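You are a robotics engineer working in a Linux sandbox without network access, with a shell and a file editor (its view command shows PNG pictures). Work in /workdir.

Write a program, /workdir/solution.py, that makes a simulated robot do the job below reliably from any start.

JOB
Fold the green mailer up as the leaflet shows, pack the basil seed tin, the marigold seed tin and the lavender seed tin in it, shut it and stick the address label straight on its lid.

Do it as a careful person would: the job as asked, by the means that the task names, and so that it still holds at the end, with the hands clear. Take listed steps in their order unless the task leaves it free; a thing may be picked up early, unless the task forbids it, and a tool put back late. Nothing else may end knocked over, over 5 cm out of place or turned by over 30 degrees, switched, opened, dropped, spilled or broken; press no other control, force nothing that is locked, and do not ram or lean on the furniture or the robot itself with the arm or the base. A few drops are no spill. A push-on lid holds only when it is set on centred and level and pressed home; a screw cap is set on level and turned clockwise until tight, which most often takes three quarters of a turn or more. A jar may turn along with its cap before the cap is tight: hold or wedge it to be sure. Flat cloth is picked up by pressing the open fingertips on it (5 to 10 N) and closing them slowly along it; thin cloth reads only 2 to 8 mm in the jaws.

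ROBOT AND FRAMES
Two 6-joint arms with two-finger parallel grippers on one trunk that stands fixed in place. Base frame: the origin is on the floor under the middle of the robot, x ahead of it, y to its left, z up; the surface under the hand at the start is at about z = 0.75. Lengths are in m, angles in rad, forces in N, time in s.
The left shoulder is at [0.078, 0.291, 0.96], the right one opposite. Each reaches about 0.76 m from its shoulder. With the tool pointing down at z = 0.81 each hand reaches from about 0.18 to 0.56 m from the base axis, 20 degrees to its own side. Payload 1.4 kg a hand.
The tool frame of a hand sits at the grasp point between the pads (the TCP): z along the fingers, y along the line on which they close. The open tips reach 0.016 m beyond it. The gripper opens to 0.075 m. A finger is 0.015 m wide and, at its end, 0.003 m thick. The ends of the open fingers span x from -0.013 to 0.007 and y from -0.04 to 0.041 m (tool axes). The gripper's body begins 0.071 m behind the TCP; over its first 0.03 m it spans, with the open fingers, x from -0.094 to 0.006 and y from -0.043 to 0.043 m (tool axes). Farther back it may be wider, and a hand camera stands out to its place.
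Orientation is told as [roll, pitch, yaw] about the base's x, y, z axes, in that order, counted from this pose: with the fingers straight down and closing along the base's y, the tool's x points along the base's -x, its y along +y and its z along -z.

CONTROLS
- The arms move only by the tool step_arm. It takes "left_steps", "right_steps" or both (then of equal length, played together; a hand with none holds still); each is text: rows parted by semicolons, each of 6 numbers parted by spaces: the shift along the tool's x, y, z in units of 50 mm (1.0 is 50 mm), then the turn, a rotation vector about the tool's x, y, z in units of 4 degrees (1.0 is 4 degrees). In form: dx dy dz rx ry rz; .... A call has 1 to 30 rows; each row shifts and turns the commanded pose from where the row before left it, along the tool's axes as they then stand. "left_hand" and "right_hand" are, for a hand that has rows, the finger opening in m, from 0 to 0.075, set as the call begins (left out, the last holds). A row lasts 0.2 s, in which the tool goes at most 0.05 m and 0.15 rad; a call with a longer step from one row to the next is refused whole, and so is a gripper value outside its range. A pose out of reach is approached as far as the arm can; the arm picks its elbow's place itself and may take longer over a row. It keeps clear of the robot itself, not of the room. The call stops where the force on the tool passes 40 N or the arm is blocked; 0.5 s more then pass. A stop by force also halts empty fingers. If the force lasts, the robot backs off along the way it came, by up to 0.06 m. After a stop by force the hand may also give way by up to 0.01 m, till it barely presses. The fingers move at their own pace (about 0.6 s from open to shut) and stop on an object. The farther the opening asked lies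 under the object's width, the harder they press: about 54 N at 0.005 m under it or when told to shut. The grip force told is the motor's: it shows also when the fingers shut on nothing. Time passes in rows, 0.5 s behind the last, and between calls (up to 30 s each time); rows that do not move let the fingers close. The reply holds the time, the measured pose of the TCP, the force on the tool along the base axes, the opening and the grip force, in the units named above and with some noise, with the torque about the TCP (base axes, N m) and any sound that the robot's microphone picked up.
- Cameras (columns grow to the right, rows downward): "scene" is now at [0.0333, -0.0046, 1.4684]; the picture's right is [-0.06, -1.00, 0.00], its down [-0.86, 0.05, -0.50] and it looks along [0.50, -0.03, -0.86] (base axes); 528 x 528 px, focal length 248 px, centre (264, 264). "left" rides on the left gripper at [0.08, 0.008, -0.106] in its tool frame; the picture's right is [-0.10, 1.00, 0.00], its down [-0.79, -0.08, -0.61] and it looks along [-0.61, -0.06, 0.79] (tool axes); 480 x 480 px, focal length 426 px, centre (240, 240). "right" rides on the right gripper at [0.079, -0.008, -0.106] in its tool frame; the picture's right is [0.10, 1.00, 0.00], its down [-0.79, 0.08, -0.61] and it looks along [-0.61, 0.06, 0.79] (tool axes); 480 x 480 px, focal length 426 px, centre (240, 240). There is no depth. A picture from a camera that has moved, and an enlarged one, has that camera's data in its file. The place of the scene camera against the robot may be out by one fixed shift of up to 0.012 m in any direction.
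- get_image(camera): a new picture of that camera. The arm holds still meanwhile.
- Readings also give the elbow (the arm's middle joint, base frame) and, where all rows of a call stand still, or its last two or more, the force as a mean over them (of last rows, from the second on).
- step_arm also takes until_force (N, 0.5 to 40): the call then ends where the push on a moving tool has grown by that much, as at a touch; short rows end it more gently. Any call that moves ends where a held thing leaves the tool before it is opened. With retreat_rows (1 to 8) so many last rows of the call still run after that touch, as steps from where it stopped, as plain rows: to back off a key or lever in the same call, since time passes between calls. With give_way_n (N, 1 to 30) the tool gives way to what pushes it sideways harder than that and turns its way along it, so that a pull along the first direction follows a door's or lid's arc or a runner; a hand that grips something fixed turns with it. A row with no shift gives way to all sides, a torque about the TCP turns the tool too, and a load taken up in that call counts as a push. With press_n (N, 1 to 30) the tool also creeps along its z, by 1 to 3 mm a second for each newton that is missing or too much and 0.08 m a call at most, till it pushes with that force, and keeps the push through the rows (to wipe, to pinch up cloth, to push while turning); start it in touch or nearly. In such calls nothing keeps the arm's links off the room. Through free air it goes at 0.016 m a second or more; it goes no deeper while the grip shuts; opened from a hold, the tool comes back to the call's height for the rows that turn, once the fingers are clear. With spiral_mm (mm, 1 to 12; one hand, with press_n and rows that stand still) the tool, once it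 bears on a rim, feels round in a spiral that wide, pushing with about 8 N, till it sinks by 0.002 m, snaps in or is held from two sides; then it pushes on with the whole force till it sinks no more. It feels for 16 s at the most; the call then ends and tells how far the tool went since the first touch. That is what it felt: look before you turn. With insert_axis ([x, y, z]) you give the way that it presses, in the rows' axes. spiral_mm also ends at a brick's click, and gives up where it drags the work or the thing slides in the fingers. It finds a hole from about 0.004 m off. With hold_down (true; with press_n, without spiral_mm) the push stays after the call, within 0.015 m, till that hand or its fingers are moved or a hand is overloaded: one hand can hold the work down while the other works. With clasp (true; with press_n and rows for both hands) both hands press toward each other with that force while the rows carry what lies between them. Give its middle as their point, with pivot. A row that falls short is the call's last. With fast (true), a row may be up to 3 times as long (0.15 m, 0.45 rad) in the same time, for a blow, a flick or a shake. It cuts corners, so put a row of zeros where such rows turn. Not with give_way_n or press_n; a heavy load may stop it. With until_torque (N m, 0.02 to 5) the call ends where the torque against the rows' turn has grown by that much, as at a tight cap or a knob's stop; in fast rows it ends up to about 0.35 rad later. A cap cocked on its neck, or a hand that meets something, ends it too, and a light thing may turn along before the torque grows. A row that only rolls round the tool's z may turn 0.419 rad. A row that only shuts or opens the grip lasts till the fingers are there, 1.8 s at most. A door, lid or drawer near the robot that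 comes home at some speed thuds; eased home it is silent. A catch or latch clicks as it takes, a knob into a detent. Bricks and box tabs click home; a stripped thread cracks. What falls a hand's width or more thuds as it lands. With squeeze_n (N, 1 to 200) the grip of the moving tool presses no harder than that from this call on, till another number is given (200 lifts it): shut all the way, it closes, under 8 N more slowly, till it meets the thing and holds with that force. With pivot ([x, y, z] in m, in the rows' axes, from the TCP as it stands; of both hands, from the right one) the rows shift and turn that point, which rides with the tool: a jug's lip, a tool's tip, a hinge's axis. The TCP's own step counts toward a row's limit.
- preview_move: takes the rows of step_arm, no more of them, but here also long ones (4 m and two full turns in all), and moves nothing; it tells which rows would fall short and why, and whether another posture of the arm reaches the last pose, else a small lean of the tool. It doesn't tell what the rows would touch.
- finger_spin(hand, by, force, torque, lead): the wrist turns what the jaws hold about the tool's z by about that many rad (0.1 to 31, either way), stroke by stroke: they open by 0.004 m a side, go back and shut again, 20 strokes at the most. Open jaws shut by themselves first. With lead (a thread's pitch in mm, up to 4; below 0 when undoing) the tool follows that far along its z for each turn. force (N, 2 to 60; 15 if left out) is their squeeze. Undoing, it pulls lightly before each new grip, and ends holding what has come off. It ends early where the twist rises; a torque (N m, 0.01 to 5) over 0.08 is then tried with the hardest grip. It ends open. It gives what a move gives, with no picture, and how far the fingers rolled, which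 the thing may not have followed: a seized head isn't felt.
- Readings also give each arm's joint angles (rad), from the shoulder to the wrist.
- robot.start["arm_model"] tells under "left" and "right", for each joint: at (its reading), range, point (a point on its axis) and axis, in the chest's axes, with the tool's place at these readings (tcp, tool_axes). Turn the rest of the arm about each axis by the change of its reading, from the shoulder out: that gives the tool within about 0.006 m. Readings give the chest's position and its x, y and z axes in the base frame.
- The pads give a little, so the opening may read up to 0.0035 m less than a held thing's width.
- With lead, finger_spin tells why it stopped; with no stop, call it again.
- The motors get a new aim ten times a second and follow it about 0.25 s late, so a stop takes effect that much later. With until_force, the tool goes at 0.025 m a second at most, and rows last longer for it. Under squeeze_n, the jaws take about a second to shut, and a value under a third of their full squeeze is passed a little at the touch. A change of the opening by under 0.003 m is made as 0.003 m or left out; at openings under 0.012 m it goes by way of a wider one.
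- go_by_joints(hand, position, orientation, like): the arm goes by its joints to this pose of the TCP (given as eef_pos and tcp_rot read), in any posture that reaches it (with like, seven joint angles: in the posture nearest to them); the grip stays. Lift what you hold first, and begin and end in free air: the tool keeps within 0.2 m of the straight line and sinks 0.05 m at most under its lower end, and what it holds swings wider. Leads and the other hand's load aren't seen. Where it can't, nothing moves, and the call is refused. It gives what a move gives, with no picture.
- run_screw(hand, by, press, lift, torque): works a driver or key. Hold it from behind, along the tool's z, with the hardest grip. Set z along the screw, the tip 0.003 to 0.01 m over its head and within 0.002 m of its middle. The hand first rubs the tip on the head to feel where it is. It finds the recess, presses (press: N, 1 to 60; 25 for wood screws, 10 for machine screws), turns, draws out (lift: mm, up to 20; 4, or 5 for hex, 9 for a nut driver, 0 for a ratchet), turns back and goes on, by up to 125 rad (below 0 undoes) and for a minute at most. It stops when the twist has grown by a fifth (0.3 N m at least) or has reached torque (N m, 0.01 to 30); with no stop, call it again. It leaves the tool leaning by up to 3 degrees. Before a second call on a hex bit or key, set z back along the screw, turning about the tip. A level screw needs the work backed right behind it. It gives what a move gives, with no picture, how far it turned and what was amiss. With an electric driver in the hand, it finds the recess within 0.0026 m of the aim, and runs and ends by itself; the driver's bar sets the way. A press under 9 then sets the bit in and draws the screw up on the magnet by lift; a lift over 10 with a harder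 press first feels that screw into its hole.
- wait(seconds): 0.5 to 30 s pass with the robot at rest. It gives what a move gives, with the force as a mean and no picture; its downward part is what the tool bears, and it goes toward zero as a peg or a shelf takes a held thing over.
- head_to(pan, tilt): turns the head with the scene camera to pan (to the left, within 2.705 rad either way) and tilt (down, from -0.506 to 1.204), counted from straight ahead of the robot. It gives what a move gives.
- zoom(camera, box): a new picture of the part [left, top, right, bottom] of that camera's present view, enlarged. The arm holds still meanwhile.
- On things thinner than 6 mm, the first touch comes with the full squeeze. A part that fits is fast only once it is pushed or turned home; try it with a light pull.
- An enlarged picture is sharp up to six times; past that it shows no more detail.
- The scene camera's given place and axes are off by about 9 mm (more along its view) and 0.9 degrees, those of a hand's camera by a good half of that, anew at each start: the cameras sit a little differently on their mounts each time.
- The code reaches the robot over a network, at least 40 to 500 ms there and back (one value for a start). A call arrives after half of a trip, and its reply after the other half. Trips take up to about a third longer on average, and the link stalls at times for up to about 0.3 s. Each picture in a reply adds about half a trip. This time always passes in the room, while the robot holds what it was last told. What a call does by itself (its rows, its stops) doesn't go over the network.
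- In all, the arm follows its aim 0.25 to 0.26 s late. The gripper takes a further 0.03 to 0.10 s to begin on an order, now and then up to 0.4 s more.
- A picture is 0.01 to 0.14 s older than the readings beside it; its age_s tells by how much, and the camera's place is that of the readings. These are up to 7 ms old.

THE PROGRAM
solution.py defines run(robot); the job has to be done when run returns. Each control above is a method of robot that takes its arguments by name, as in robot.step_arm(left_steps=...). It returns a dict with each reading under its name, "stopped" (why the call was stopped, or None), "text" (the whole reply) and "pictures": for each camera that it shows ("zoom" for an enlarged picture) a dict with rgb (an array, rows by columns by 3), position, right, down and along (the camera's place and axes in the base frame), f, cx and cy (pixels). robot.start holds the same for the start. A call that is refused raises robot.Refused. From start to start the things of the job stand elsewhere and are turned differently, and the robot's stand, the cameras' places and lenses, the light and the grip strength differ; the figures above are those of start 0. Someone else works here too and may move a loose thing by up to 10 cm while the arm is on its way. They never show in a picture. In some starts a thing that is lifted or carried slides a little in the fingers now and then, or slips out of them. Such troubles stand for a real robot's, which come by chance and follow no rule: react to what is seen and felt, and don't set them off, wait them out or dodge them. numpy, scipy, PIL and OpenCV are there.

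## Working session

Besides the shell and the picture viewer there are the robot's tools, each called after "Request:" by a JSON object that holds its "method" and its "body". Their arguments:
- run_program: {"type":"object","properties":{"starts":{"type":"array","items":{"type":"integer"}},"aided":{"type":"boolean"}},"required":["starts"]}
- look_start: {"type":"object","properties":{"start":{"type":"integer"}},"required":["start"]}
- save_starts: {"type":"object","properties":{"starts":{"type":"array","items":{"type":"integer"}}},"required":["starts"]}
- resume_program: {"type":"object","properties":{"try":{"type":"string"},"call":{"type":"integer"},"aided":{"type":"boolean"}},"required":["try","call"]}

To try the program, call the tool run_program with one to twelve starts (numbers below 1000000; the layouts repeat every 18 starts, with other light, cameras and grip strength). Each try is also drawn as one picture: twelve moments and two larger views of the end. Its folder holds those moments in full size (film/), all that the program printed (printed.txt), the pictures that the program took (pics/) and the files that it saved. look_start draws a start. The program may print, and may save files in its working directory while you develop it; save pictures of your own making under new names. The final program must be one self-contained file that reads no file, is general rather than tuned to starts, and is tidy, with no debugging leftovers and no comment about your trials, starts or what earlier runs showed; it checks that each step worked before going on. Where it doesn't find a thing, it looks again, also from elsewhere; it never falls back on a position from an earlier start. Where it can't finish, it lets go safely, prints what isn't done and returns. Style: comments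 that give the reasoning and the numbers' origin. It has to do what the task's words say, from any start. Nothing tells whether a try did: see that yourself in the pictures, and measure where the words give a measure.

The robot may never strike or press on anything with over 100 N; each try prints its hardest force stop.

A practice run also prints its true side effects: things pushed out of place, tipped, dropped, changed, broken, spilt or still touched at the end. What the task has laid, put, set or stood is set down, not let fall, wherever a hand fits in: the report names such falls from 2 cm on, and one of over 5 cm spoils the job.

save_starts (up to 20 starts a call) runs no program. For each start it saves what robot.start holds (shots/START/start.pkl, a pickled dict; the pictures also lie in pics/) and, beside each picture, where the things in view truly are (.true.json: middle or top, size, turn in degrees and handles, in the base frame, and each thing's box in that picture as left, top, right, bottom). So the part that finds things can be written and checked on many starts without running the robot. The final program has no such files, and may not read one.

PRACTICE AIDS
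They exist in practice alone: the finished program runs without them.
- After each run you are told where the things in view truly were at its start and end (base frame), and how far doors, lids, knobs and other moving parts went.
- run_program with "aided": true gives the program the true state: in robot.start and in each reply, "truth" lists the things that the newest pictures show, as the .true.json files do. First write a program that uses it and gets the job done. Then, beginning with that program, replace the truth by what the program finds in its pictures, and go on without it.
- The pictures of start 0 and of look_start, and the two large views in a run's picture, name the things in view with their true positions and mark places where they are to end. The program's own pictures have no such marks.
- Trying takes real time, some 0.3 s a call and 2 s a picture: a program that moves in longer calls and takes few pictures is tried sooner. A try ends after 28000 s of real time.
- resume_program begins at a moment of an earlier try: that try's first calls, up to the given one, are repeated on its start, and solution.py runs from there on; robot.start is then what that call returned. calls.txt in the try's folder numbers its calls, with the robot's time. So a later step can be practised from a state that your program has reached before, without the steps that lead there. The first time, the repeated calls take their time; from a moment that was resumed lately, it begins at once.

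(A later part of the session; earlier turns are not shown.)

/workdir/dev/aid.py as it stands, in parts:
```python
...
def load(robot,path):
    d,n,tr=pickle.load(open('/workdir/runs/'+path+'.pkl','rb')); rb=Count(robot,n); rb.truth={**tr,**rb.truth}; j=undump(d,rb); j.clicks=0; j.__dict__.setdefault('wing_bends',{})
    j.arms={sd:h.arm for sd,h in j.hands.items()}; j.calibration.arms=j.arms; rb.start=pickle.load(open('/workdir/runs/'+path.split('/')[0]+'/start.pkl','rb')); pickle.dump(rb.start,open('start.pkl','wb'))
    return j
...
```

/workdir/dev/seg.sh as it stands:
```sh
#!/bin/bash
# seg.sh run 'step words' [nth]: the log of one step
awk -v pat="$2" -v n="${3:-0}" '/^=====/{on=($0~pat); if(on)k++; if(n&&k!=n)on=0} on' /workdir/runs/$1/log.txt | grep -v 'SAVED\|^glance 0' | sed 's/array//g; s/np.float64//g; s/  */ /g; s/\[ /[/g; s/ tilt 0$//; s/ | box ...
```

```bash
cd /workdir && dev/seg.sh 082_start27 'shut'; cat dev/aid.py | cut -c1-220
```

```text
===== shut the lid
way 1.00 (40, 1, 20)
place [341. -95. -7.] 0.00 [382. -12. 30.] 1.00
pinched R p=[-38 -54 28] lag=[3 -1 -2] F=[-1 0 0] w=1.5 |
slid R p=[-34 -53 27] lag=[-1 -1 -1] F=[1 -1 3] w=1.5 |
 [m4 #5]
seen [383. -14. 30.] front=89 back=89 lid=-47 tuck=88 Rfe=90 Rbe=90 Ro=90 Rt=90 Ri=90 Rw=94 Lfe=90 Lbe=90 Lo=90 Lt=90 Li=90 Lw=90
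look | front=89 back=89 lid=-45 tuck=83 Rfe=90 Rbe=90 Ro=90 Rt=95 Ri=85 Rw=96 Lfe=90 Lbe=90 Lo=90 Lt=96 Li=84 Lw=88
===== shut the lid
way 1.00 (40, 1, 20)
place [383. -14. 30.] 0.88
[53 62 -10] L p=[-5 -21 120] lag=[1 -1 0] F=[-2 0 -1] w=61.7 | lid=33
[52 52 -10] L p=[-4 -17 120] lag=[0 -1 -2] F=[-2 -1 0] w=51.9 |
[50. 42. -8.] L p=[-4 -17 117] lag=[-1 1 -2] F=[3 2 0] w=42.0 | lid=37 tuck=85
[50. 37. 0.] L p=[-4 -18 112] lag=[0 4 0] F=[2 0 1] w=35.5 | lid=40 tuck=97
[50. 31. 7.] L p=[-4 -14 111] lag=[0 3 -1] F=[3 -1 2] w=31.5 | tuck=110
[50. 27. 13.] L p=[-5 -9 110] lag=[0 1 -1] F=[3 -1 2] w=24.8 | tuck=126
 [m4 #6]
wedge L p=[-5 -9 110] lag=[0 1 -1] F=[3 -1 2] w=24.8 R p=[75 -38 47] lag=[-1 -1 3] F=[-2 0 16] w=0.0 |
[42. 27. 21.] L p=[-4 -15 104] lag=[0 -1 -4] F=[0 0 3] w=25.0 | lid=43
[34. 27. 29.] L p=[-4 -22 92] lag=[0 0 -3] F=[-1 -1 3] w=25.0 | lid=53
[26. 27. 37.] L p=[-4 -28 80] lag=[0 2 -1] F=[-3 0 1] w=25.0 | lid=63
[19. 27. 44.] L p=[-4 -31 69] lag=[0 1 0] F=[-2 0 2] w=25.0 | lid=70
 [m4 #7]
in L p=[-4 -31 69] lag=[0 1 0] F=[-2 0 2] w=25.0 |
[19. 35. 33.] L p=[-4 -30 71] lag=[0 -4 -3] F=[1 0 0] w=35.1 | lid=68 tuck=106
[18 42 18] L p=[-4 -40 71] lag=[0 0 0] F=[2 0 -1] w=42.2 | lid=70 tuck=102
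[15 52 6] L p=[-6 -46 70] lag=[1 0 1] F=[1 1 -1] w=52.3 | lid=74 | box [-3 -3] 1
[8 60 0] L p=[-4 -49 68] lag=[0 -3 -3] F=[-2 0 1] w=60.3 | lid=76 tuck=100 | box [-3 -3] 1
[0 60 0] L p=[-4 -53 57] lag=[-1 0 -3] F=[0 0 2] w=60.3 | lid=84 tuck=95 | box [-3 -3] 1
pressed L p=[-11 -53 46] lag=[7 0 8] rot=2 F=[1 -1 12] w=60.1 | lid=91 tuck=90 | box [-6 -4] 0
 [m4 #8]
seen [378. -12. 31.] front=89 back=89 lid=75 tuck=105 Rfe=90 Rbe=90 Ro=90 Rt=90 Ri=90 Rw=80 Lfe=90 Lbe=90 Lo=90 Lt=90 Li=90 Lw=91
look | front=89 back=91 lid=91 tuck=89 Rfe=90 Rbe=90 Ro=90 Rt=95 Ri=84 Rw=96 Lfe=90 Lbe=90 Lo=90 Lt=95 Li=84 Lw=88
OFF [1. 0. -0.] lid 91(-16)
===== shut the lid
way 1.00 (40, 1, 20)
place [378. -12. 31.] 0.98
[53 62 -10] L p=[-6 -21 121] lag=[2 -1 -1] F=[-2 -1 0] w=62.2 |
[52 52 -10] L p=[-7 -18 119] lag=[2 0 -1] F=[-2 -1 0] w=53.1 |
[50. 42. -8.] L p=[-5 -16 117] lag=[0 0 -2] F=[2 1 0] w=43.3 |
[50. 37. 0.] L p=[-6 -14 109] lag=[1 1 3] F=[4 0 0] w=36.1 |
[50. 31. 7.] L p=[-6 -12 110] lag=[1 2 0] F=[2 1 0] w=32.1 |
[50. 27. 13.] L p=[-4 -9 109] lag=[0 1 0] F=[2 1 1] w=26.2 |
 [m4 #9]
wedge L p=[-4 -9 109] lag=[0 1 0] F=[2 1 1] w=26.2 R p=[75 -38 47] lag=[-1 -1 3] F=[-1 1 17] w=0.0 |
[42. 27. 21.] L p=[-4 -17 102] lag=[0 1 -2] F=[0 0 1] w=26.2 |
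[34. 27. 29.] L p=[-6 -20 89] lag=[1 -2 0] F=[0 1 1] w=26.2 |
[26. 27. 37.] L p=[-5 -27 78] lag=[0 1 0] F=[-2 0 0] w=26.2 |
[19. 27. 44.] L p=[-6 -30 69] lag=[1 1 0] F=[-2 1 1] w=26.2 |
 [m4 #10]
in L p=[-6 -30 69] lag=[1 1 0] F=[-2 1 1] w=26.2 |
[19. 35. 33.] L p=[-6 -32 69] lag=[1 -3 0] F=[3 0 -1] w=35.3 |
[18 42 18] L p=[-5 -38 72] lag=[0 -1 -1] F=[2 0 0] w=42.2 |
[15 52 6] L p=[-6 -46 70] lag=[2 0 2] F=[1 -1 -2] w=52.3 |
[8 60 0] L p=[-4 -52 68] lag=[-1 0 -3] F=[-3 -2 1] w=60.3 |
[0 60 0] L p=[-5 -55 56] lag=[1 2 -2] F=[0 -1 1] w=60.3 |
pressed L p=[-11 -56 46] lag=[7 3 8] rot=2 F=[1 -1 12] w=60.1 | tuck=88
 [m4 #11]
seen [378. -12. 31.] front=89 back=89 lid=76 tuck=105 Rfe=90 Rbe=90 Ro=90 Rt=90 Ri=90 Rw=67 Lfe=90 Lbe=90 Lo=90 Lt=90 Li=90 Lw=98
look | front=89 back=91 lid=81 tuck=97 Rfe=90 Rbe=90 Ro=90 Rt=96 Ri=84 Rw=96 Lfe=90 Lbe=90 Lo=90 Lt=95 Li=84 Lw=88
===== shut the lid
way 1.00 (40, 1, 20)
place [378. -12. 31.] 0.98
[53 62 -10] L p=[-6 -20 123] lag=[2 -2 -3] F=[-2 -2 0] w=62.2 | lid=91 tuck=89
[52 52 -10] L p=[-4 -19 120] lag=[0 1 -1] F=[-2 -1 0] w=52.3 |
[50. 42. -8.] L p=[-6 -17 114] lag=[1 1 1] F=[2 0 0] w=42.2 |
[50. 37. 0.] L p=[-5 -13 112] lag=[0 -1 1] F=[3 1 0] w=36.1 |
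[50. 31. 7.] L p=[-5 -12 110] lag=[0 1 0] F=[2 1 0] w=32.1 |
[50. 27. 13.] L p=[-4 -8 110] lag=[0 0 0] F=[3 1 -1] w=26.2 |
 [m4 #12]
wedge L p=[-4 -8 110] lag=[0 0 0] F=[3 1 -1] w=26.2 R p=[73 -38 47] lag=[1 0 3] F=[0 2 18] w=0.0 |
[42. 27. 21.] L p=[-4 -18 103] lag=[0 2 -3] F=[-1 1 1] w=26.2 | lid=81 tuck=97
[34. 27. 29.] L p=[-4 -22 90] lag=[0 0 0] F=[0 0 1] w=26.2 |
[26. 27. 37.] L p=[-7 -26 78] lag=[2 -1 1] F=[-2 1 0] w=26.2 |
[19. 27. 44.] L p=[-4 -28 70] lag=[-1 -1 -1] F=[-2 2 0] w=26.2 | lid=85 tuck=94
 [m5 #1]
in L p=[-4 -28 70] lag=[-1 -1 -1] F=[-2 2 0] w=26.2 |
[19. 35. 33.] L p=[-5 -31 70] lag=[1 -4 -1] F=[2 -1 0] w=35.3 |
[18 42 18] L p=[-6 -41 70] lag=[1 2 1] F=[3 0 0] w=42.2 |
[15 52 6] L p=[-6 -48 71] lag=[1 1 1] F=[0 -1 -1] w=52.3 |
[8 60 0] L p=[-5 -51 67] lag=[1 -1 -2] F=[-2 -1 0] w=60.3 |
[0 60 0] L p=[-3 -54 57] lag=[-1 1 -3] F=[0 1 2] w=60.3 |
pressed L p=[-11 -54 46] lag=[6 1 8] rot=2 F=[2 -1 12] w=60.1 | lid=91 tuck=88 | box [-4 -1] 0
 [m5 #2]
seen [376. -11. 31.] front=89 back=89 lid=88 tuck=111 Rfe=90 Rbe=90 Ro=90 Rt=90 Ri=90 Rw=68 Lfe=90 Lbe=90 Lo=90 Lt=90 Li=90 Lw=94
look | front=89 back=91 lid=81 tuck=97 Rfe=90 Rbe=90 Ro=90 Rt=96 Ri=84 Rw=96 Lfe=90 Lbe=90 Lo=90 Lt=95 Li=84 Lw=88
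===== shut the lid
way 1.00 (40, 1, 20)
place [374. -11. 30.] 0.90
[53 62 -10] L p=[-4 -18 124] lag=[0 -4 -4] F=[-3 -2 0] w=62.8 |
[52 52 -10] L p=[-7 -18 119] lag=[2 0 0] F=[-3 -2 -1] w=52.7 |
[50. 42. -8.] L p=[-6 -15 116] lag=[1 -1 -1] F=[2 1 0] w=43.9 |
[50. 37. 0.] L p=[-5 -15 111] lag=[1 2 1] F=[2 1 -1] w=36.7 |
[50. 31. 7.] L p=[-5 -10 110] lag=[0 -1 0] F=[2 0 0] w=32.8 |
[50. 27. 13.] L p=[-3 -9 110] lag=[-1 1 -1] F=[2 0 0] w=25.8 |
 [m6 #2]
wedge L p=[-3 -9 110] lag=[-1 1 -1] F=[2 0 0] w=25.8 R p=[75 -38 47] lag=[-1 -1 3] F=[-1 1 16] w=0.0 |
[42. 27. 21.] L p=[-4 -17 102] lag=[0 2 -2] F=[0 0 2] w=25.8 |
[34. 27. 29.] L p=[-6 -23 90] lag=[1 1 0] F=[-1 0 0] w=25.8 |
[26. 27. 37.] L p=[-6 -26 78] lag=[1 0 1] F=[-3 1 -1] w=25.8 |
[19. 27. 44.] L p=[-6 -30 68] lag=[1 1 0] F=[-2 1 1] w=25.8 |
 [m6 #3]
in L p=[-6 -30 68] lag=[1 1 0] F=[-2 1 1] w=25.8 |
[19. 35. 33.] L p=[-5 -31 69] lag=[0 -4 0] F=[2 0 0] w=34.9 |
[18 42 18] L p=[-5 -40 71] lag=[1 0 0] F=[2 0 -1] w=41.8 |
[15 52 6] L p=[-8 -45 70] lag=[4 -1 1] F=[0 -1 -1] w=51.9 |
[8 60 0] L p=[-4 -52 66] lag=[0 -1 -2] F=[-3 -1 0] w=59.8 |
[0 60 0] L p=[-4 -54 56] lag=[-1 1 -2] F=[0 1 1] w=59.8 |
pressed L p=[-11 -54 46] lag=[7 1 8] rot=2 F=[1 -1 12] w=59.6 | | box [-3 0] 0
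 [m6 #4]
seen [374. -10. 30.] front=89 back=89 lid=75 tuck=112 Rfe=90 Rbe=90 Ro=90 Rt=90 Ri=90 Rw=68 Lfe=90 Lbe=90 Lo=90 Lt=90 Li=90 Lw=91
look | front=89 back=91 lid=83 tuck=96 Rfe=90 Rbe=90 Ro=90 Rt=96 Ri=84 Rw=96 Lfe=90 Lbe=90 Lo=90 Lt=95 Li=84 Lw=88
OFF [2. 1. -0.] lid 83(-8)
GAVE UP could not shut the lid


# ================= dev only: truth, snapshots, save/resume
import pickle,os,time
np.set_printoptions(suppress=True,linewidth=200)
CAL3={1:([7.4,.1,11.9,14.3,28.7,-34.7],[0,.5,-4.8,16.5,-2.4,0]),-1:([-20.1,34.1,-45.8,78.8,-6.5,-24.6],[0,-1,1.6,16.2,7.1,0])}
TN={'front wall':'front','back wall':'back','lid':'lid','tuck flap':'tuck'}
for _s in(1,-1):
    for _a,_b in(('front ear','front ear'),('back ear','back ear'),('outer wall','outer'),('wall top','top'),('inner wall','inner'),('lid wing','wing')): TN[NAME[_s]+' '+_a]=(_b,_s)
def say(*a): print(*a,file=open('log.txt','a'))
def short(k): return k if isinstance(k,str) else 'RL'[k[1]<0]+''.join(w[0] for w in k[0].split())
class Count:
    def __init__(s,rb,n): s.rb=rb; s.Refused=rb.Refused; s.n=n; s.start=rb.start; s.truth={}; s.last=rb.start; s.note(rb.start)
    def note(s,r):
        s.last=r if 't' in r else s.last
        new={t['name']:t for t in r.get('truth',[])}; s.truth.update(new)
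        if 'green mailer' not in new and new.get('green mailer lid',{}).get('now',0)>80:
            l=new['green mailer lid']; s.truth['green mailer']=dict(name='green mailer',centre=[*l['centre'][:2],.751],yaw=np.degrees(np.arctan2(l['axis'][0],-l['axis'][1]))-90,tilt=0)
        for l in r.get('text','').split('\n'):
            if s.n and l.strip() and not l.startswith(('t:','left_','right_','chest','head pan','zoom','truth','left joints','right joints','stops so far','taken')) and 'of its own' not in l and 'joints allow' not in l: 
    def __getattr__(s,k):
        f=getattr(s.rb,k)
        def g(**kw):
            s.n+=1; r=f(**kw); s.note(r)
            if 'left_ft_force' in r: print(s.n,k[:4],''.join(a[0] for a in('left','right') if a+'_steps' in kw),*['%s %s F%s w%.0f'%(a[0].upper(),np.int32(np.array(r[a+'_eef_pos'])*1000),np.int32(r[a+'_ft_force']),r[a+'_
            return r
        return g
def dump(o):
    if isinstance(o,Count): return None
    if isinstance(o,dict): return {k:dump(v) for k,v in o.items()}
    if isinstance(o,list): return [dump(v) for v in o]
    if type(o).__name__ in globals() and hasattr(o,'__dict__'): return ('OBJ',type(o).__name__,dump(o.__dict__))
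    return o
def undump(o,rb):
    if isinstance(o,dict): return {k:(rb if k=='robot' else undump(v,rb)) for k,v in o.items()}
    if isinstance(o,list): return [undump(v,rb) for v in o]
    if isinstance(o,tuple) and len(o)==3 and isinstance(o[0],str) and o[0]=='OBJ':
        c=globals()[o[1]]; x=c.__new__(c); x.__dict__.update(undump(o[2],rb)); return x
    return o
def save(job,name):
    job.last=None
    pickle.dump((dump(job),job.robot.n,job.robot.truth),open(name+'.pkl','wb')); say('SAVED',name,'call',job.robot.n,'t=%.0f'%job.robot.last.get('t',0))
def load(robot,path):
    d,n,tr=pickle.load(open('/workdir/runs/'+path+'.pkl','rb')); rb=Count(robot,n); rb.truth={**tr,**rb.truth}; j=undump(d,rb); j.clicks=0; j.__dict__.setdefault('wing_bends',{})
    j.arms={sd:h.arm for sd,h in j.hands.items()}; j.calibration.arms=j.arms; rb.start=pickle.load(open('/workdir/runs/'+path.split('/')[0]+'/start.pkl','rb')); pickle.dump(rb.start,open('start.pkl','wb'))
    return j
def true_state(rb):
    m=rb.truth['green mailer']
    return box_frame(m['centre'][0]*1000,m['centre'][1]*1000,m['yaw']+90),{**dict.fromkeys(PANELS,0),**{TN[n[13:]]:t['now'] for n,t in rb.truth.items() if 'now' in t and n[13:] in TN}}
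def gauge(job): return getattr(job,'G',np.eye(4))
def truly(job,name): return apply(gauge(job),np.array(job.robot.truth[name]['centre'])*1000)
def aided(job): return 'green mailer' in job.robot.truth
SHOTS=[]; LASTA={}; DATA=[]
def shot(pic,tag):
    im=cv2.resize(pic['rgb'][...,::-1].copy(),(400,400),interpolation=cv2.INTER_AREA); cv2.putText(im,str(tag),(3,14),0,.5,(0,255,255),1); SHOTS.append(im)
    p=(len(SHOTS)-1)//12*12; S=SHOTS[p:p+12]; S=S+[S[0]*0]*(-len(S)%4); say('   [m%d #%d]'%(p//12,len(SHOTS)-p))
    cv2.imwrite('m%d.jpg'%(p//12),np.vstack([np.hstack(S[i:i+4]) for i in range(0,len(S),4)]))
def angs(a,ref={}): return ' '.join('%s=%.0f'%(short(k),v) for k,v in a.items() if abs(v-ref.get(k,0))>1.5)
def log(job,tag,*sides):
    o='%s'%tag; Bi=inverse(job.frame)
    for s in sides:
        h=job.hands[s]; o+=' %s p=%s lag=%s rot=%.0f F=%s w=%.1f'%(h.name[0].upper(),np.round(apply(Bi,h.tip[:3,3])).astype(int),np.round(Bi[:3,:3]@h.lag).astype(int),gap(h.tip,h.wanted)[1],np.round(Bi[:3,:3]@h.force).as
    if aided(job):
        F,a=true_state(job.robot); F=gauge(job)@F
        o+=' | '+angs(a,{} if tag=='look' else LASTA)+' | box %s %.0f tilt %s'%(np.round(apply(Bi,F[:3,3])[:2]).astype(int),place_of(F)[2]-place_of(job.frame)[2],job.robot.truth['green mailer']['tilt']); LASTA.update({k:
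    say(o)
def snap(job,tag,*sides,at=(0,20,40),half=170):
    job.zoom(apply(job.frame,at),half); shot(job.last,tag); log(job,tag,*sides)
def handsnap(job,side,tag): job.hand_picture(side); shot(job.last,tag)
def keep(job,kind,**more):
    d=dict(job.last); d['rgb']=cv2.imencode('.png',d['rgb'])[1]; d.pop('truth',0)
    e=dict(kind=kind,data=d,scene=job.calibration.scene,frame=job.frame,angles=dict(job.angles),doing=getattr(job,'doing',''),G=gauge(job),truth=dict(job.robot.truth),**more)
    pickle.dump(e,open('data.pkl','ab'))
def callog(job,side,picture,q,fit):
    keep(job,'cal',side=side,q=q,fit=fit,hq=job.hands[side].q,lead=job.hands[side].lead)
    say('cal',side,None if not fit else nudge_of(inverse(job.frame)@picture.place@inverse(fit[0])).round(1))
def glancelog(job,area):
    keep(job,'glance',area=area); log(job,'glance %.0f'%area)
def tinlog(job,tag,name):
    if tag in('over','above'): P,q=job.hand_picture(LEFT); keep(job,'tinhand',tag=tag,name=name,tip=job.hands[LEFT].tip,cam=P.place); shot(job.last,tag)
    log(job,tag,LEFT)
    if aided(job) and name+' seed tin' in job.robot.truth:
        t=truly(job,name+' seed tin'); say('     tin in box',apply(inverse(job.frame),t).round(),'in hand',apply(inverse(job.hands[LEFT].tip),t).round(),job.robot.truth[name+' seed tin']['tilt'])
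def lablog(job,tag):
    job.hand_picture(RIGHT); keep(job,'labelhand',tag=tag,tip=job.hands[RIGHT].tip,cam=job.arms[RIGHT].camera(job.hands[RIGHT].q)); shot(job.last,tag)
    if tag[:3] not in('lif','bef'): snap(job,tag,RIGHT,at=(0,0,60),half=110); keep(job,'labelscene',tag=tag,tip=job.hands[RIGHT].tip)
    if aided(job):
        t=job.robot.truth['address label']; F=gauge(job)@true_state(job.robot)[0]
        say('     label',apply(inverse(F),truly(job,'address label')).round(),'yaw',round(t['yaw']+90-place_of(true_state(job.robot)[0])[2]),'tilt',t['tilt'],t['foot_top_z'])
def begin(job,what):
    job.doing=what; say('=====',what); job.nb=getattr(job,'nb',0)+1; save(job,'s%d'%job.nb)
def quick(robot,cls):
    """Start with the calibration of an earlier try of the same start."""
    import glob
    pickle.dump(robot.start,open('start.pkl','wb'))
    src=[p for p in sorted(glob.glob('/workdir/runs/*/cal.pkl')) if np.allclose(pickle.load(open(p[:-7]+'start.pkl','rb'))['left_eef_pos'],robot.start['left_eef_pos'],atol=2e-4) and np.allclose(pickle.load(open(p[:-7]+'s
    old=undump(pickle.load(open(src,'rb'))[0],None); j=cls(Count(robot,0)); j.park(RIGHT,LEFT); j.call('head_to',pan=-.08,tilt=1.05)
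    j.calibration=old.calibration; j.calibration.arms=j.arms; j.calibration.given=camera_pose(j.robot.get_image(camera='scene')['pictures']['scene']); j.calibration.use(np.r_[j.calibration.errors,j.calibration.places.rav
    j.frame,j.G=old.frame,old.G; j.see_room(); say('from',src); return j
FALLBACK=True; Exp=Job
def looklog(s,P,frame,guesses,blind):
    f,b=s.frame,s.angles; s.frame,s.angles=frame,guesses[0]; keep(s,'look',guesses=guesses,blind=np.packbits(blind),est=(f,dict(b))); s.frame,s.angles=f,b
    shot(s.last,'look'); say('seen',place_of(f).round(),angs(b)); log(s,'look')
    if not aided(s): return
    F,a=true_state(s.robot); F=gauge(s)@F; d=np.r_[apply(inverse(F),f[:3,3])[:2],place_of(f)[2]-place_of(F)[2]]
    err={k:b[k]-a[k] for k in open_hinges(a) if k[0]!='inner'}; err.update({('roll',sd):b['top',sd]+b['inner',sd]-a['top',sd]-a['inner',sd] for sd in(1,-1)})
    if 180-a['back']-a['lid']<30: err={k:v for k,v in err.items() if k=='lid'}
    w={k:v for k,v in err.items() if abs(v)>(2.5 if k[0]=='wing' and a[k]>50 else 4 if k in('front','back') else 7 if k=='lid' else 12)}
    if w or np.abs(d).max()>3: say('OFF',d.round(),' '.join('%s %.0f(%+.0f)'%(short(k),a.get(k,0),v) for k,v in w.items()))
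    if FALLBACK and (np.abs(d).max()>7 or any(abs(v)>20 for k,v in err.items() if k in('front','back','lid'))): say('WRONG: truth used'); s.frame,s.angles=F,a
def dev_work(j):
    try: j.work()
    except Trouble as e:
        print('GAVE UP',e); say('GAVE UP',e)
        with suppress(Trouble): j.give_up()
def dev_survey(robot):
    pickle.dump(robot.start,open('start.pkl','wb'))
    j=Job(Count(robot,0)); t=time.time(); j.survey()
    if aided(j):
        F,_=true_state(j.robot); j.G=j.frame@inverse(F)
        say('gauge',(place_of(j.frame)-place_of(F)).round(1),'edge',j.edge,'tray',(j.tray[:3,3]-truly(j,'seed tin tray')).round(),'label',(j.label[:3,3]-truly(j,'address label')).round(),'%.0fs'%(time.time()-t))
    save(j,'cal'); return j
```

View /workdir/runs/082_start27/m4.jpg

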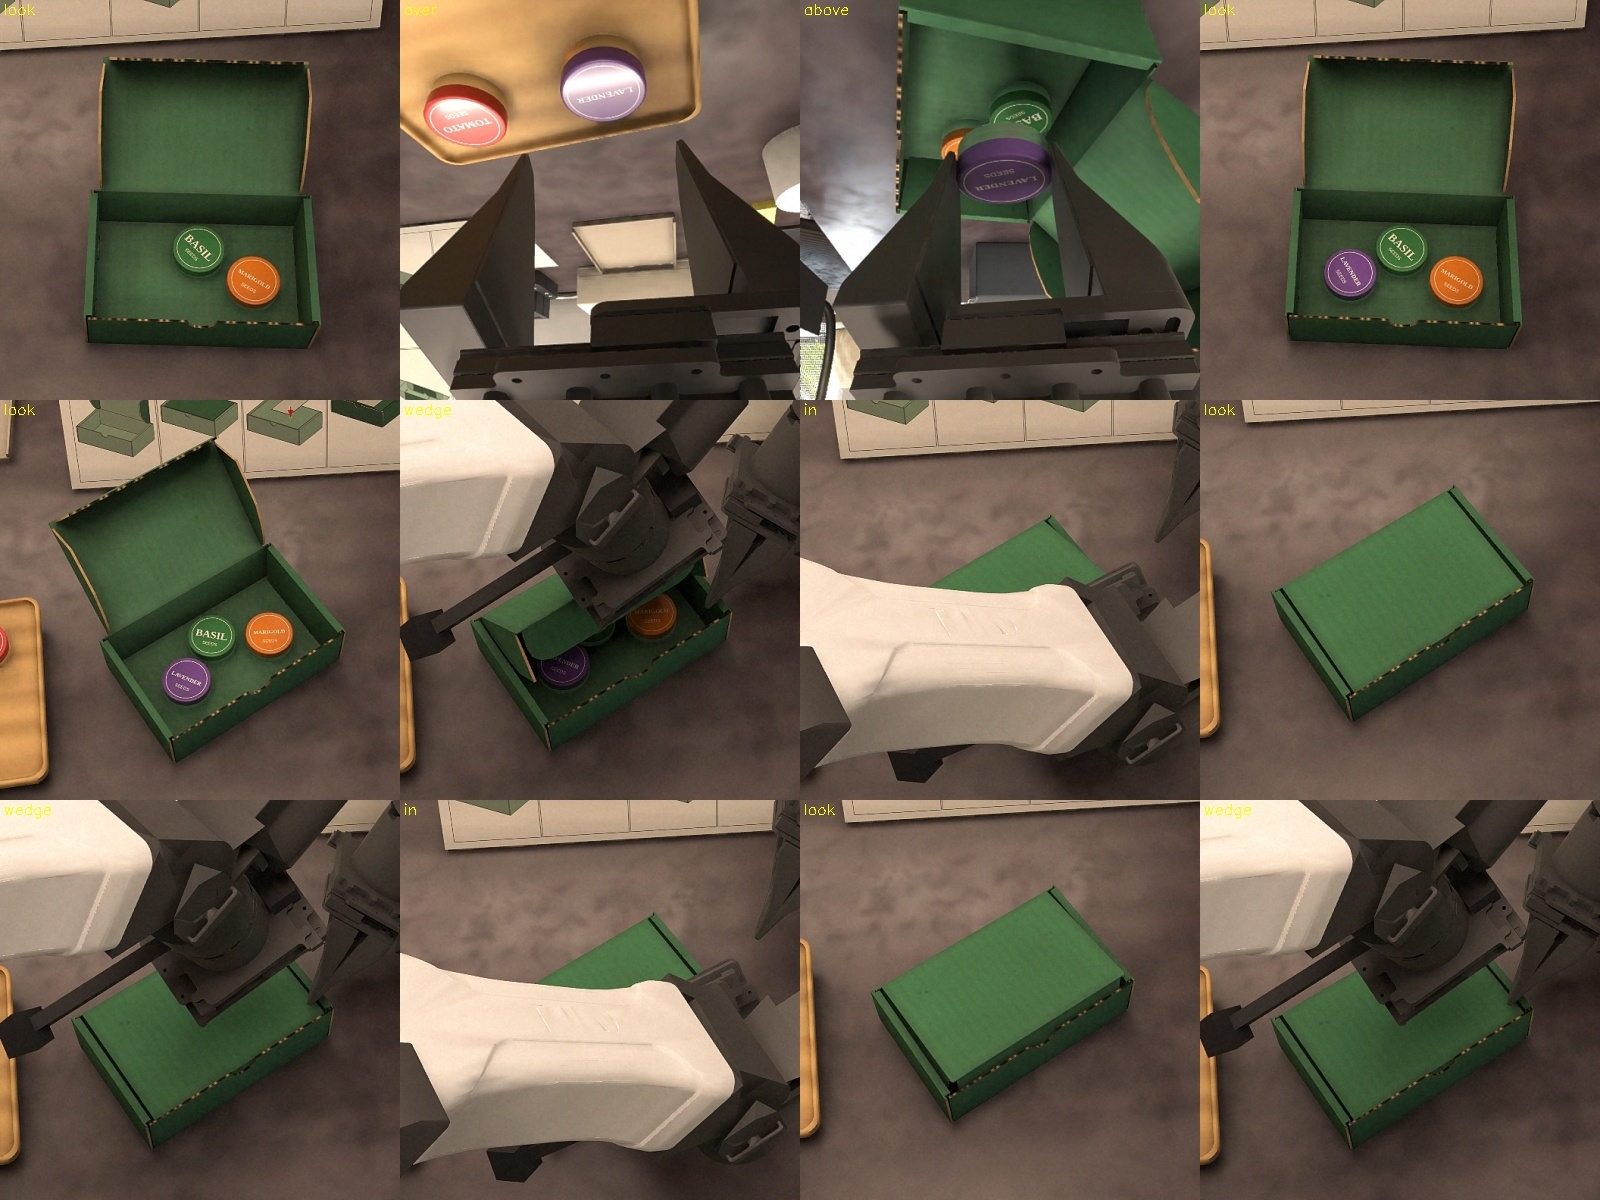

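```bash
cd /workdir && ls runs | tail -60 | tr '\n' ' '; grep -l "pressed L\|pressed R" runs/*/log.txt; ls start0/pics; ls view | head -50 | tr '\n' ' '
```

```text
044_start3 045_start3 046_start3 047_start3 048_start3 049_start3 050_start3 051_start3 052_start3 053_start3 054_start3 055_start3 056_start3 057_start3 058_start3 059_start3 060_start3 061_start3 062_start3 063_start3 064_start3 065_start3 066_start3 067_start3 068_start3 069_start3 070_start3 071_start3 072_start3 073_start18 073_start19 073_start20 073_start21 073_start22 073_start23 074_start27 074_start29 074_start35 074_start40 075_start27 075_start35 075_start36 075_start40 076_start27 076_start36 077_start35 078_start27 078_start35 078_start36 078_start40 079_start27 079_start35 079_start36 079_start40 080_start40 081_start27 082_start27 082_start35 082_start36 082_start40 runs/082_start27/log.txt
000_left.json
000_left.png
000_right.json
000_right.png
000_scene.json
000_scene.png
a.png all0.png all1.png b.png c.png rect.png tf.png tg.png tm.png tn.png to.png 
```

```bash
cd /workdir && grep -l "lid=9[0-9]\|lid=8[0-9]" runs/0[4-7]*/log.txt runs/0[4-7]*/printed.txt 2>/dev/null | tr '\n' ' '; echo; python3 - <<'E'
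import pickle,glob
for k in range(29,37):
    d,n,tr=pickle.load(open(f'runs/082_start27/s{k}.pkl','rb'))
    print(k,n,d[2].get('doing'),{nm[13:]:t['now'] for nm,t in tr.items() if 'now' in t and any(w in nm for w in('lid','tuck','front wall','back wall','inner','top'))})
print(tr['green mailer lid']); print(tr['green mailer tuck flap'])
E
tail -5 runs/082_start27/printed.txt
```

```text
runs/064_start3/printed.txt runs/068_start3/printed.txt runs/070_start3/printed.txt runs/071_start3/printed.txt runs/072_start3/printed.txt 
29 1009 pack the marigold tin {'front wall': 89.6, 'right wall top': 95.3, 'back wall': 89.3, 'right inner wall': 84.6, 'left inner wall': 84.5, 'left wall top': 95.6, 'left lid wing': 88.4, 'right lid wing': 95.6, 'lid': -44.8, 'tuck flap': 83.4}
30 1033 pack the lavender tin {'front wall': 89.6, 'right wall top': 95.3, 'back wall': 89.3, 'right inner wall': 84.6, 'left inner wall': 84.5, 'left wall top': 95.6, 'left lid wing': 88.4, 'right lid wing': 95.6, 'lid': -44.8, 'tuck flap': 83.4}
31 1056 shut the lid {'front wall': 89.6, 'right wall top': 95.3, 'back wall': 89.3, 'right inner wall': 84.6, 'left inner wall': 84.5, 'left wall top': 95.5, 'left lid wing': 88.4, 'right lid wing': 95.6, 'lid': -44.8, 'tuck flap': 83.4}
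32 1073 shut the lid {'front wall': 89.3, 'right wall top': 95.2, 'back wall': 89.3, 'right inner wall': 84.6, 'left inner wall': 84.5, 'left wall top': 95.5, 'left lid wing': 88.4, 'right lid wing': 95.6, 'lid': -44.8, 'tuck flap': 83.4}
33 1111 shut the lid {'front wall': 89.2, 'right wall top': 95.4, 'back wall': 91.3, 'right inner wall': 84.5, 'left inner wall': 84.5, 'left wall top': 95.4, 'left lid wing': 88.4, 'right lid wing': 95.6, 'lid': 90.9, 'tuck flap': 88.6}
34 1149 shut the lid {'front wall': 89.4, 'right wall top': 95.7, 'back wall': 90.8, 'right inner wall': 84.5, 'left inner wall': 84.5, 'left wall top': 95.3, 'left lid wing': 88.4, 'right lid wing': 95.5, 'lid': 80.9, 'tuck flap': 97.0}
35 1188 stick on the label {'front wall': 89.4, 'right wall top': 95.8, 'back wall': 91.0, 'right inner wall': 84.4, 'left inner wall': 84.5, 'left wall top': 95.2, 'left lid wing': 88.4, 'right lid wing': 95.5, 'lid': 81.1, 'tuck flap': 96.9}
36 1237 shut the lid {'front wall': 89.0, 'right wall top': 95.7, 'back wall': 91.4, 'right inner wall': 84.4, 'left inner wall': 84.5, 'left wall top': 95.2, 'left lid wing': 88.4, 'right lid wing': 95.5, 'lid': 90.7, 'tuck flap': 88.8}
{'name': 'green mailer lid', 'centre': [0.376, -0.013, 0.799], 'moves': 'turns', 'axis': [0.5, -0.87, 0.0], 'pivot': [0.421, 0.013, 0.801], 'now': 90.7, 'shut_open': [90.0, 0.0]}
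{'name': 'green mailer tuck flap', 'centre': [0.331, -0.039, 0.775], 'handles': [[0.331, -0.039, 0.761]], 'moves': 'turns', 'axis': [0.5, -0.87, 0.0], 'pivot': [0.33, -0.039, 0.797], 'now': 88.8, 'shut_open': [90.0, 0.0]}
While trying to fold up the back wall: the jaws did not get hold of the lid
GAVE UP could not shut the lid
```

```bash
cd /workdir && for r in 064 068 070 071 072; do echo "#### $r"; grep -n "lid=[789][0-9]" runs/${r}_start3/printed.txt | sed 's/array//g; s/np.float64//g; s/  */ /g' | cut -c1-190 | tail -9; done; awk '/stick on the label/{on=1} on' runs/082_start27/log.txt | sed 's/  */ /g' | cut -c1-200 | head -32
```

```text
#### 064
16:[19. 27. 44.] R p=[ 3 -30 69] lag=[1 0 0] rot=0 F=[1 1 2] w=25.2 | lid=70 | box [ 3 -8 1] yaw -41 tilt 0
19:[18 42 18] R p=[ 5 -37 71] lag=[-1 -2 0] rot=1 F=[-1 0 1] w=40.3 | lid=70 tuck=116 | box [ 5 -9 1] yaw -40 tilt 0
20:[15 52 6] R p=[ 6 -48 70] lag=[-1 2 1] rot=0 F=[-1 0 0] w=52.6 | lid=74 tuck=101 | box [ 6 -15 1] yaw -42 tilt 0
21:[ 8 60 0] R p=[ 6 -52 66] lag=[-2 -1 -1] rot=0 F=[1 1 2] w=59.8 | lid=79 tuck=99 | box [ 7 -16 1] yaw -42 tilt 0
22:[ 0 60 0] R p=[ 6 -55 56] lag=[-1 2 -2] rot=1 F=[1 0 3] w=59.4 | Rw=89 lid=89 tuck=91 | box [ 7 -16 1] yaw -42 tilt 0
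23:f10 R p=[ 7 -55 52] lag=[-3 2 3] rot=1 F=[ 1 -1 14] w=59.4 | lid=91 tuck=89 | box [ 7 -16 1] yaw -42 tilt 0
26:look | Ri=91 Rfe=90 Rt=88 Ro=90 Rbe=90 Lfe=90 Li=84 Lt=96 Lo=90 Lbe=90 front=89 back=91 Rw=89 lid=91 tuck=88 Lw=88 | box [ 5 -18 1] yaw -42 tilt 0
#### 068
2:slid R p=[ 3 -5 54] lag=[-3 5 -1] rot=1 F=[ 1 -5 11] w=71.3 | Ri=91 Rfe=90 Rt=88 Ro=90 Rbe=90 Lfe=90 Li=84 Lt=96 Lo=90 Lbe=90 front=89 back=91 Rw=89 lid=92 tuck=88 Lw=88 | box [-13 -87 1] 
3:look | Ri=91 Rfe=90 Rt=88 Ro=90 Rbe=90 Lfe=90 Li=84 Lt=96 Lo=90 Lbe=90 front=89 back=91 Rw=89 lid=89 tuck=90 Lw=88 | box [-13 -87 1] yaw -42 tilt 0
5:slid R p=[ 0 -2 32] lag=[ 0 2 21] rot=1 F=[-1 0 0] w=71.6 | lid=82 tuck=96 | box [-13 -87 1] yaw -42 tilt 0
6:look | Ri=91 Rfe=90 Rt=88 Ro=90 Rbe=90 Lfe=90 Li=84 Lt=95 Lo=90 Lbe=90 front=89 back=91 Rw=88 lid=82 tuck=96 Lw=88 | box [-77 100 1] yaw -5 tilt 0
#### 070
5:slid R p=[ 3 -3 52] lag=[-3 3 1] rot=1 F=[ 1 -4 13] w=71.6 | lid=92 tuck=88 | box [19 17 1] yaw -15 tilt 0
6:look | Ri=91 Rfe=90 Rt=88 Ro=90 Rbe=90 Lfe=90 Li=84 Lt=95 Lo=90 Lbe=90 front=89 back=91 Rw=89 lid=86 tuck=93 Lw=88 | box [ 7 31 1] yaw -14 tilt 0
8:slid R p=[ 5 -3 53] lag=[-5 3 0] rot=1 F=[ 0 0 10] w=71.6 | lid=92 tuck=88 | box [ 8 26 1] yaw -16 tilt 0
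9:look | Ri=91 Rfe=90 Rt=88 Ro=90 Rbe=90 Lfe=90 Li=84 Lt=95 Lo=90 Lbe=90 front=89 back=91 Rw=88 lid=82 tuck=96 Lw=88 | box [ 3 33 1] yaw -15 tilt 0
11:slid L p=[-3 2 54] lag=[ 2 -2 -1] rot=1 F=[1 1 8] w=72.0 | lid=91 tuck=90 | box [-10 9 1] yaw 3 tilt 0
12:look | Ri=91 Rfe=90 Rt=88 Ro=90 Rbe=90 Lfe=90 Li=84 Lt=95 Lo=90 Lbe=90 front=89 back=91 Rw=89 lid=91 tuck=89 Lw=88 | box [-10 9 1] yaw 3 tilt 0
15:look | Ri=91 Rfe=90 Rt=88 Ro=90 Rbe=90 Lfe=90 Li=84 Lt=95 Lo=90 Lbe=90 front=89 back=91 Rw=89 lid=87 tuck=92 Lw=88 | box [ 1 20 1] yaw 11 tilt 0
17:slid L p=[ 6 5 55] lag=[-6 -5 -2] rot=2 F=[3 2 4] w=72.4 | lid=91 tuck=88 | box [-5 16 1] yaw 10 tilt 0
18:look | Ri=91 Rfe=90 Rt=88 Ro=90 Rbe=90 Lfe=90 Li=84 Lt=95 Lo=90 Lbe=90 front=89 back=91 Rw=89 lid=91 tuck=89 Lw=88 | box [-10 10 1] yaw 12 tilt 0
#### 071
2:slid R p=[54 35 55] lag=[-3 -7 -1] rot=2 F=[-1 1 3] w=0.0 L p=[-53 -19 54] lag=[ 1 -2 0] rot=1 F=[0 4 7] w=0.0 | Ri=91 Rfe=90 Rt=88 Ro=90 Rbe=90 Lfe=90 Li=84 Lt=95 Lo=90 Lbe=90 front=89 ba
3:look | Ri=91 Rfe=90 Rt=88 Ro=90 Rbe=90 Lfe=90 Li=84 Lt=95 Lo=90 Lbe=90 front=89 back=92 Rw=89 lid=91 tuck=89 Lw=88 | box [6 1 1] yaw 26 tilt 0
20:s10 R p=[ 21 -32 61] lag=[-1 2 4] rot=1 F=[0 0 1] w=0.4 | lid=88 tuck=92 | box [0 0 1] yaw 26 tilt 0
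22:s3 R p=[ 20 -31 56] lag=[ 0 0 -1] rot=0 F=[0 1 2] w=0.4 | lid=91 tuck=88 | box [0 2 1] yaw 26 tilt 0
#### 072
2:s9 R p=[ 21 -30 62] lag=[-1 0 1] rot=0 F=[ 0 -1 0] w=0.4 | Ri=91 Rfe=90 Rt=88 Ro=90 Rbe=90 Lfe=90 Li=84 Lt=95 Lo=90 Lbe=90 front=89 back=91 Rw=89 lid=87 tuck=92 Lw=88 | box [0 2 1] yaw 26 
4:held R p=[ 21 -31 61] lag=[-1 1 3] rot=1 F=[-1 2 -3] w=0.4 L p=[23 8 54] lag=[ 2 5 -1] rot=1 F=[-1 -2 14] w=0.0 | lid=91 | box [0 1 1] yaw 26 tilt 0
===== stick on the label
SAVED s35 call 1188 t=2535
way 1.00 (40, 1, 20)
place [376. -11. 31.] 0.95
way 1.00 (40, 1, 20)
 [m5 #3]
 label [ 357. -210. 75.] yaw -30 tilt 0 [0.824, 0.826]
label pinched R p=[ 338 -237 86] lag=[-2 -4 -9] rot=3 F=[ 0 -3 6] w=0.2 | | box [-2 -1] 0 tilt 0
 [m5 #4]
 label [ 332. -248. 163.] yaw -31 tilt 47 [0.879, 0.947]
 [m5 #5]
 [m5 #6]
above R p=[ 17 -5 157] lag=[3 0 3] rot=1 F=[1 0 0] w=0.2 | | box [-2 -1] 0 tilt 0
 label [ 22. 20. 130.] yaw -1 tilt 48 [0.845, 0.915]
glance 0 | | box [-2 -1] 0 tilt 0
 [m5 #7]
 [m5 #8]
close R p=[ 21 -6 124] lag=[-2 0 0] rot=0 F=[ 0 0 -1] w=0.2 | | box [-2 -1] 0 tilt 0
 label [24. 19. 97.] yaw -1 tilt 47 [0.813, 0.882]
 [m5 #9]
 [m5 #10]
laid R p=[ 20 -29 66] lag=[ 0 -1 -2] rot=0 F=[0 1 2] w=0.2 | lid=88 tuck=92 | box [-2 -1] 0 tilt 0
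 label [24. 7. 63.] yaw -1 tilt 1 [0.802, 0.825]
 [m5 #11]
 [m5 #12]
drawn R p=[ 33 -96 101] lag=[ 1 -3 -2] rot=1 F=[ 1 2 -1] w=14.3 | lid=91 tuck=89 | box [-2 -2] 0 tilt 0
 label [23. 2. 52.] yaw 0 tilt 1 [0.798, 0.806]
 [m6 #1]
seen [374. -11. 30.] front=89 back=89 lid=76 tuck=105 Rfe=90 Rbe=90 Ro=90 Rt=90 Ri=90 Rw=68 Lfe=90 Lbe=90 Lo=90 Lt=90 Li=90 Lw=95
look | front=89 back=91 lid=91 tuck=89 Rfe=90 Rbe=90 Ro=90 Rt=96 Ri=84 Rw=96 Lfe=90 Lbe=90 Lo=90 Lt=95 Li=84 Lw=88 | box [-2 0] 0 tilt 0
OFF [ 2. -0. -0.] lid 91(-15)
===== shut the lid
```

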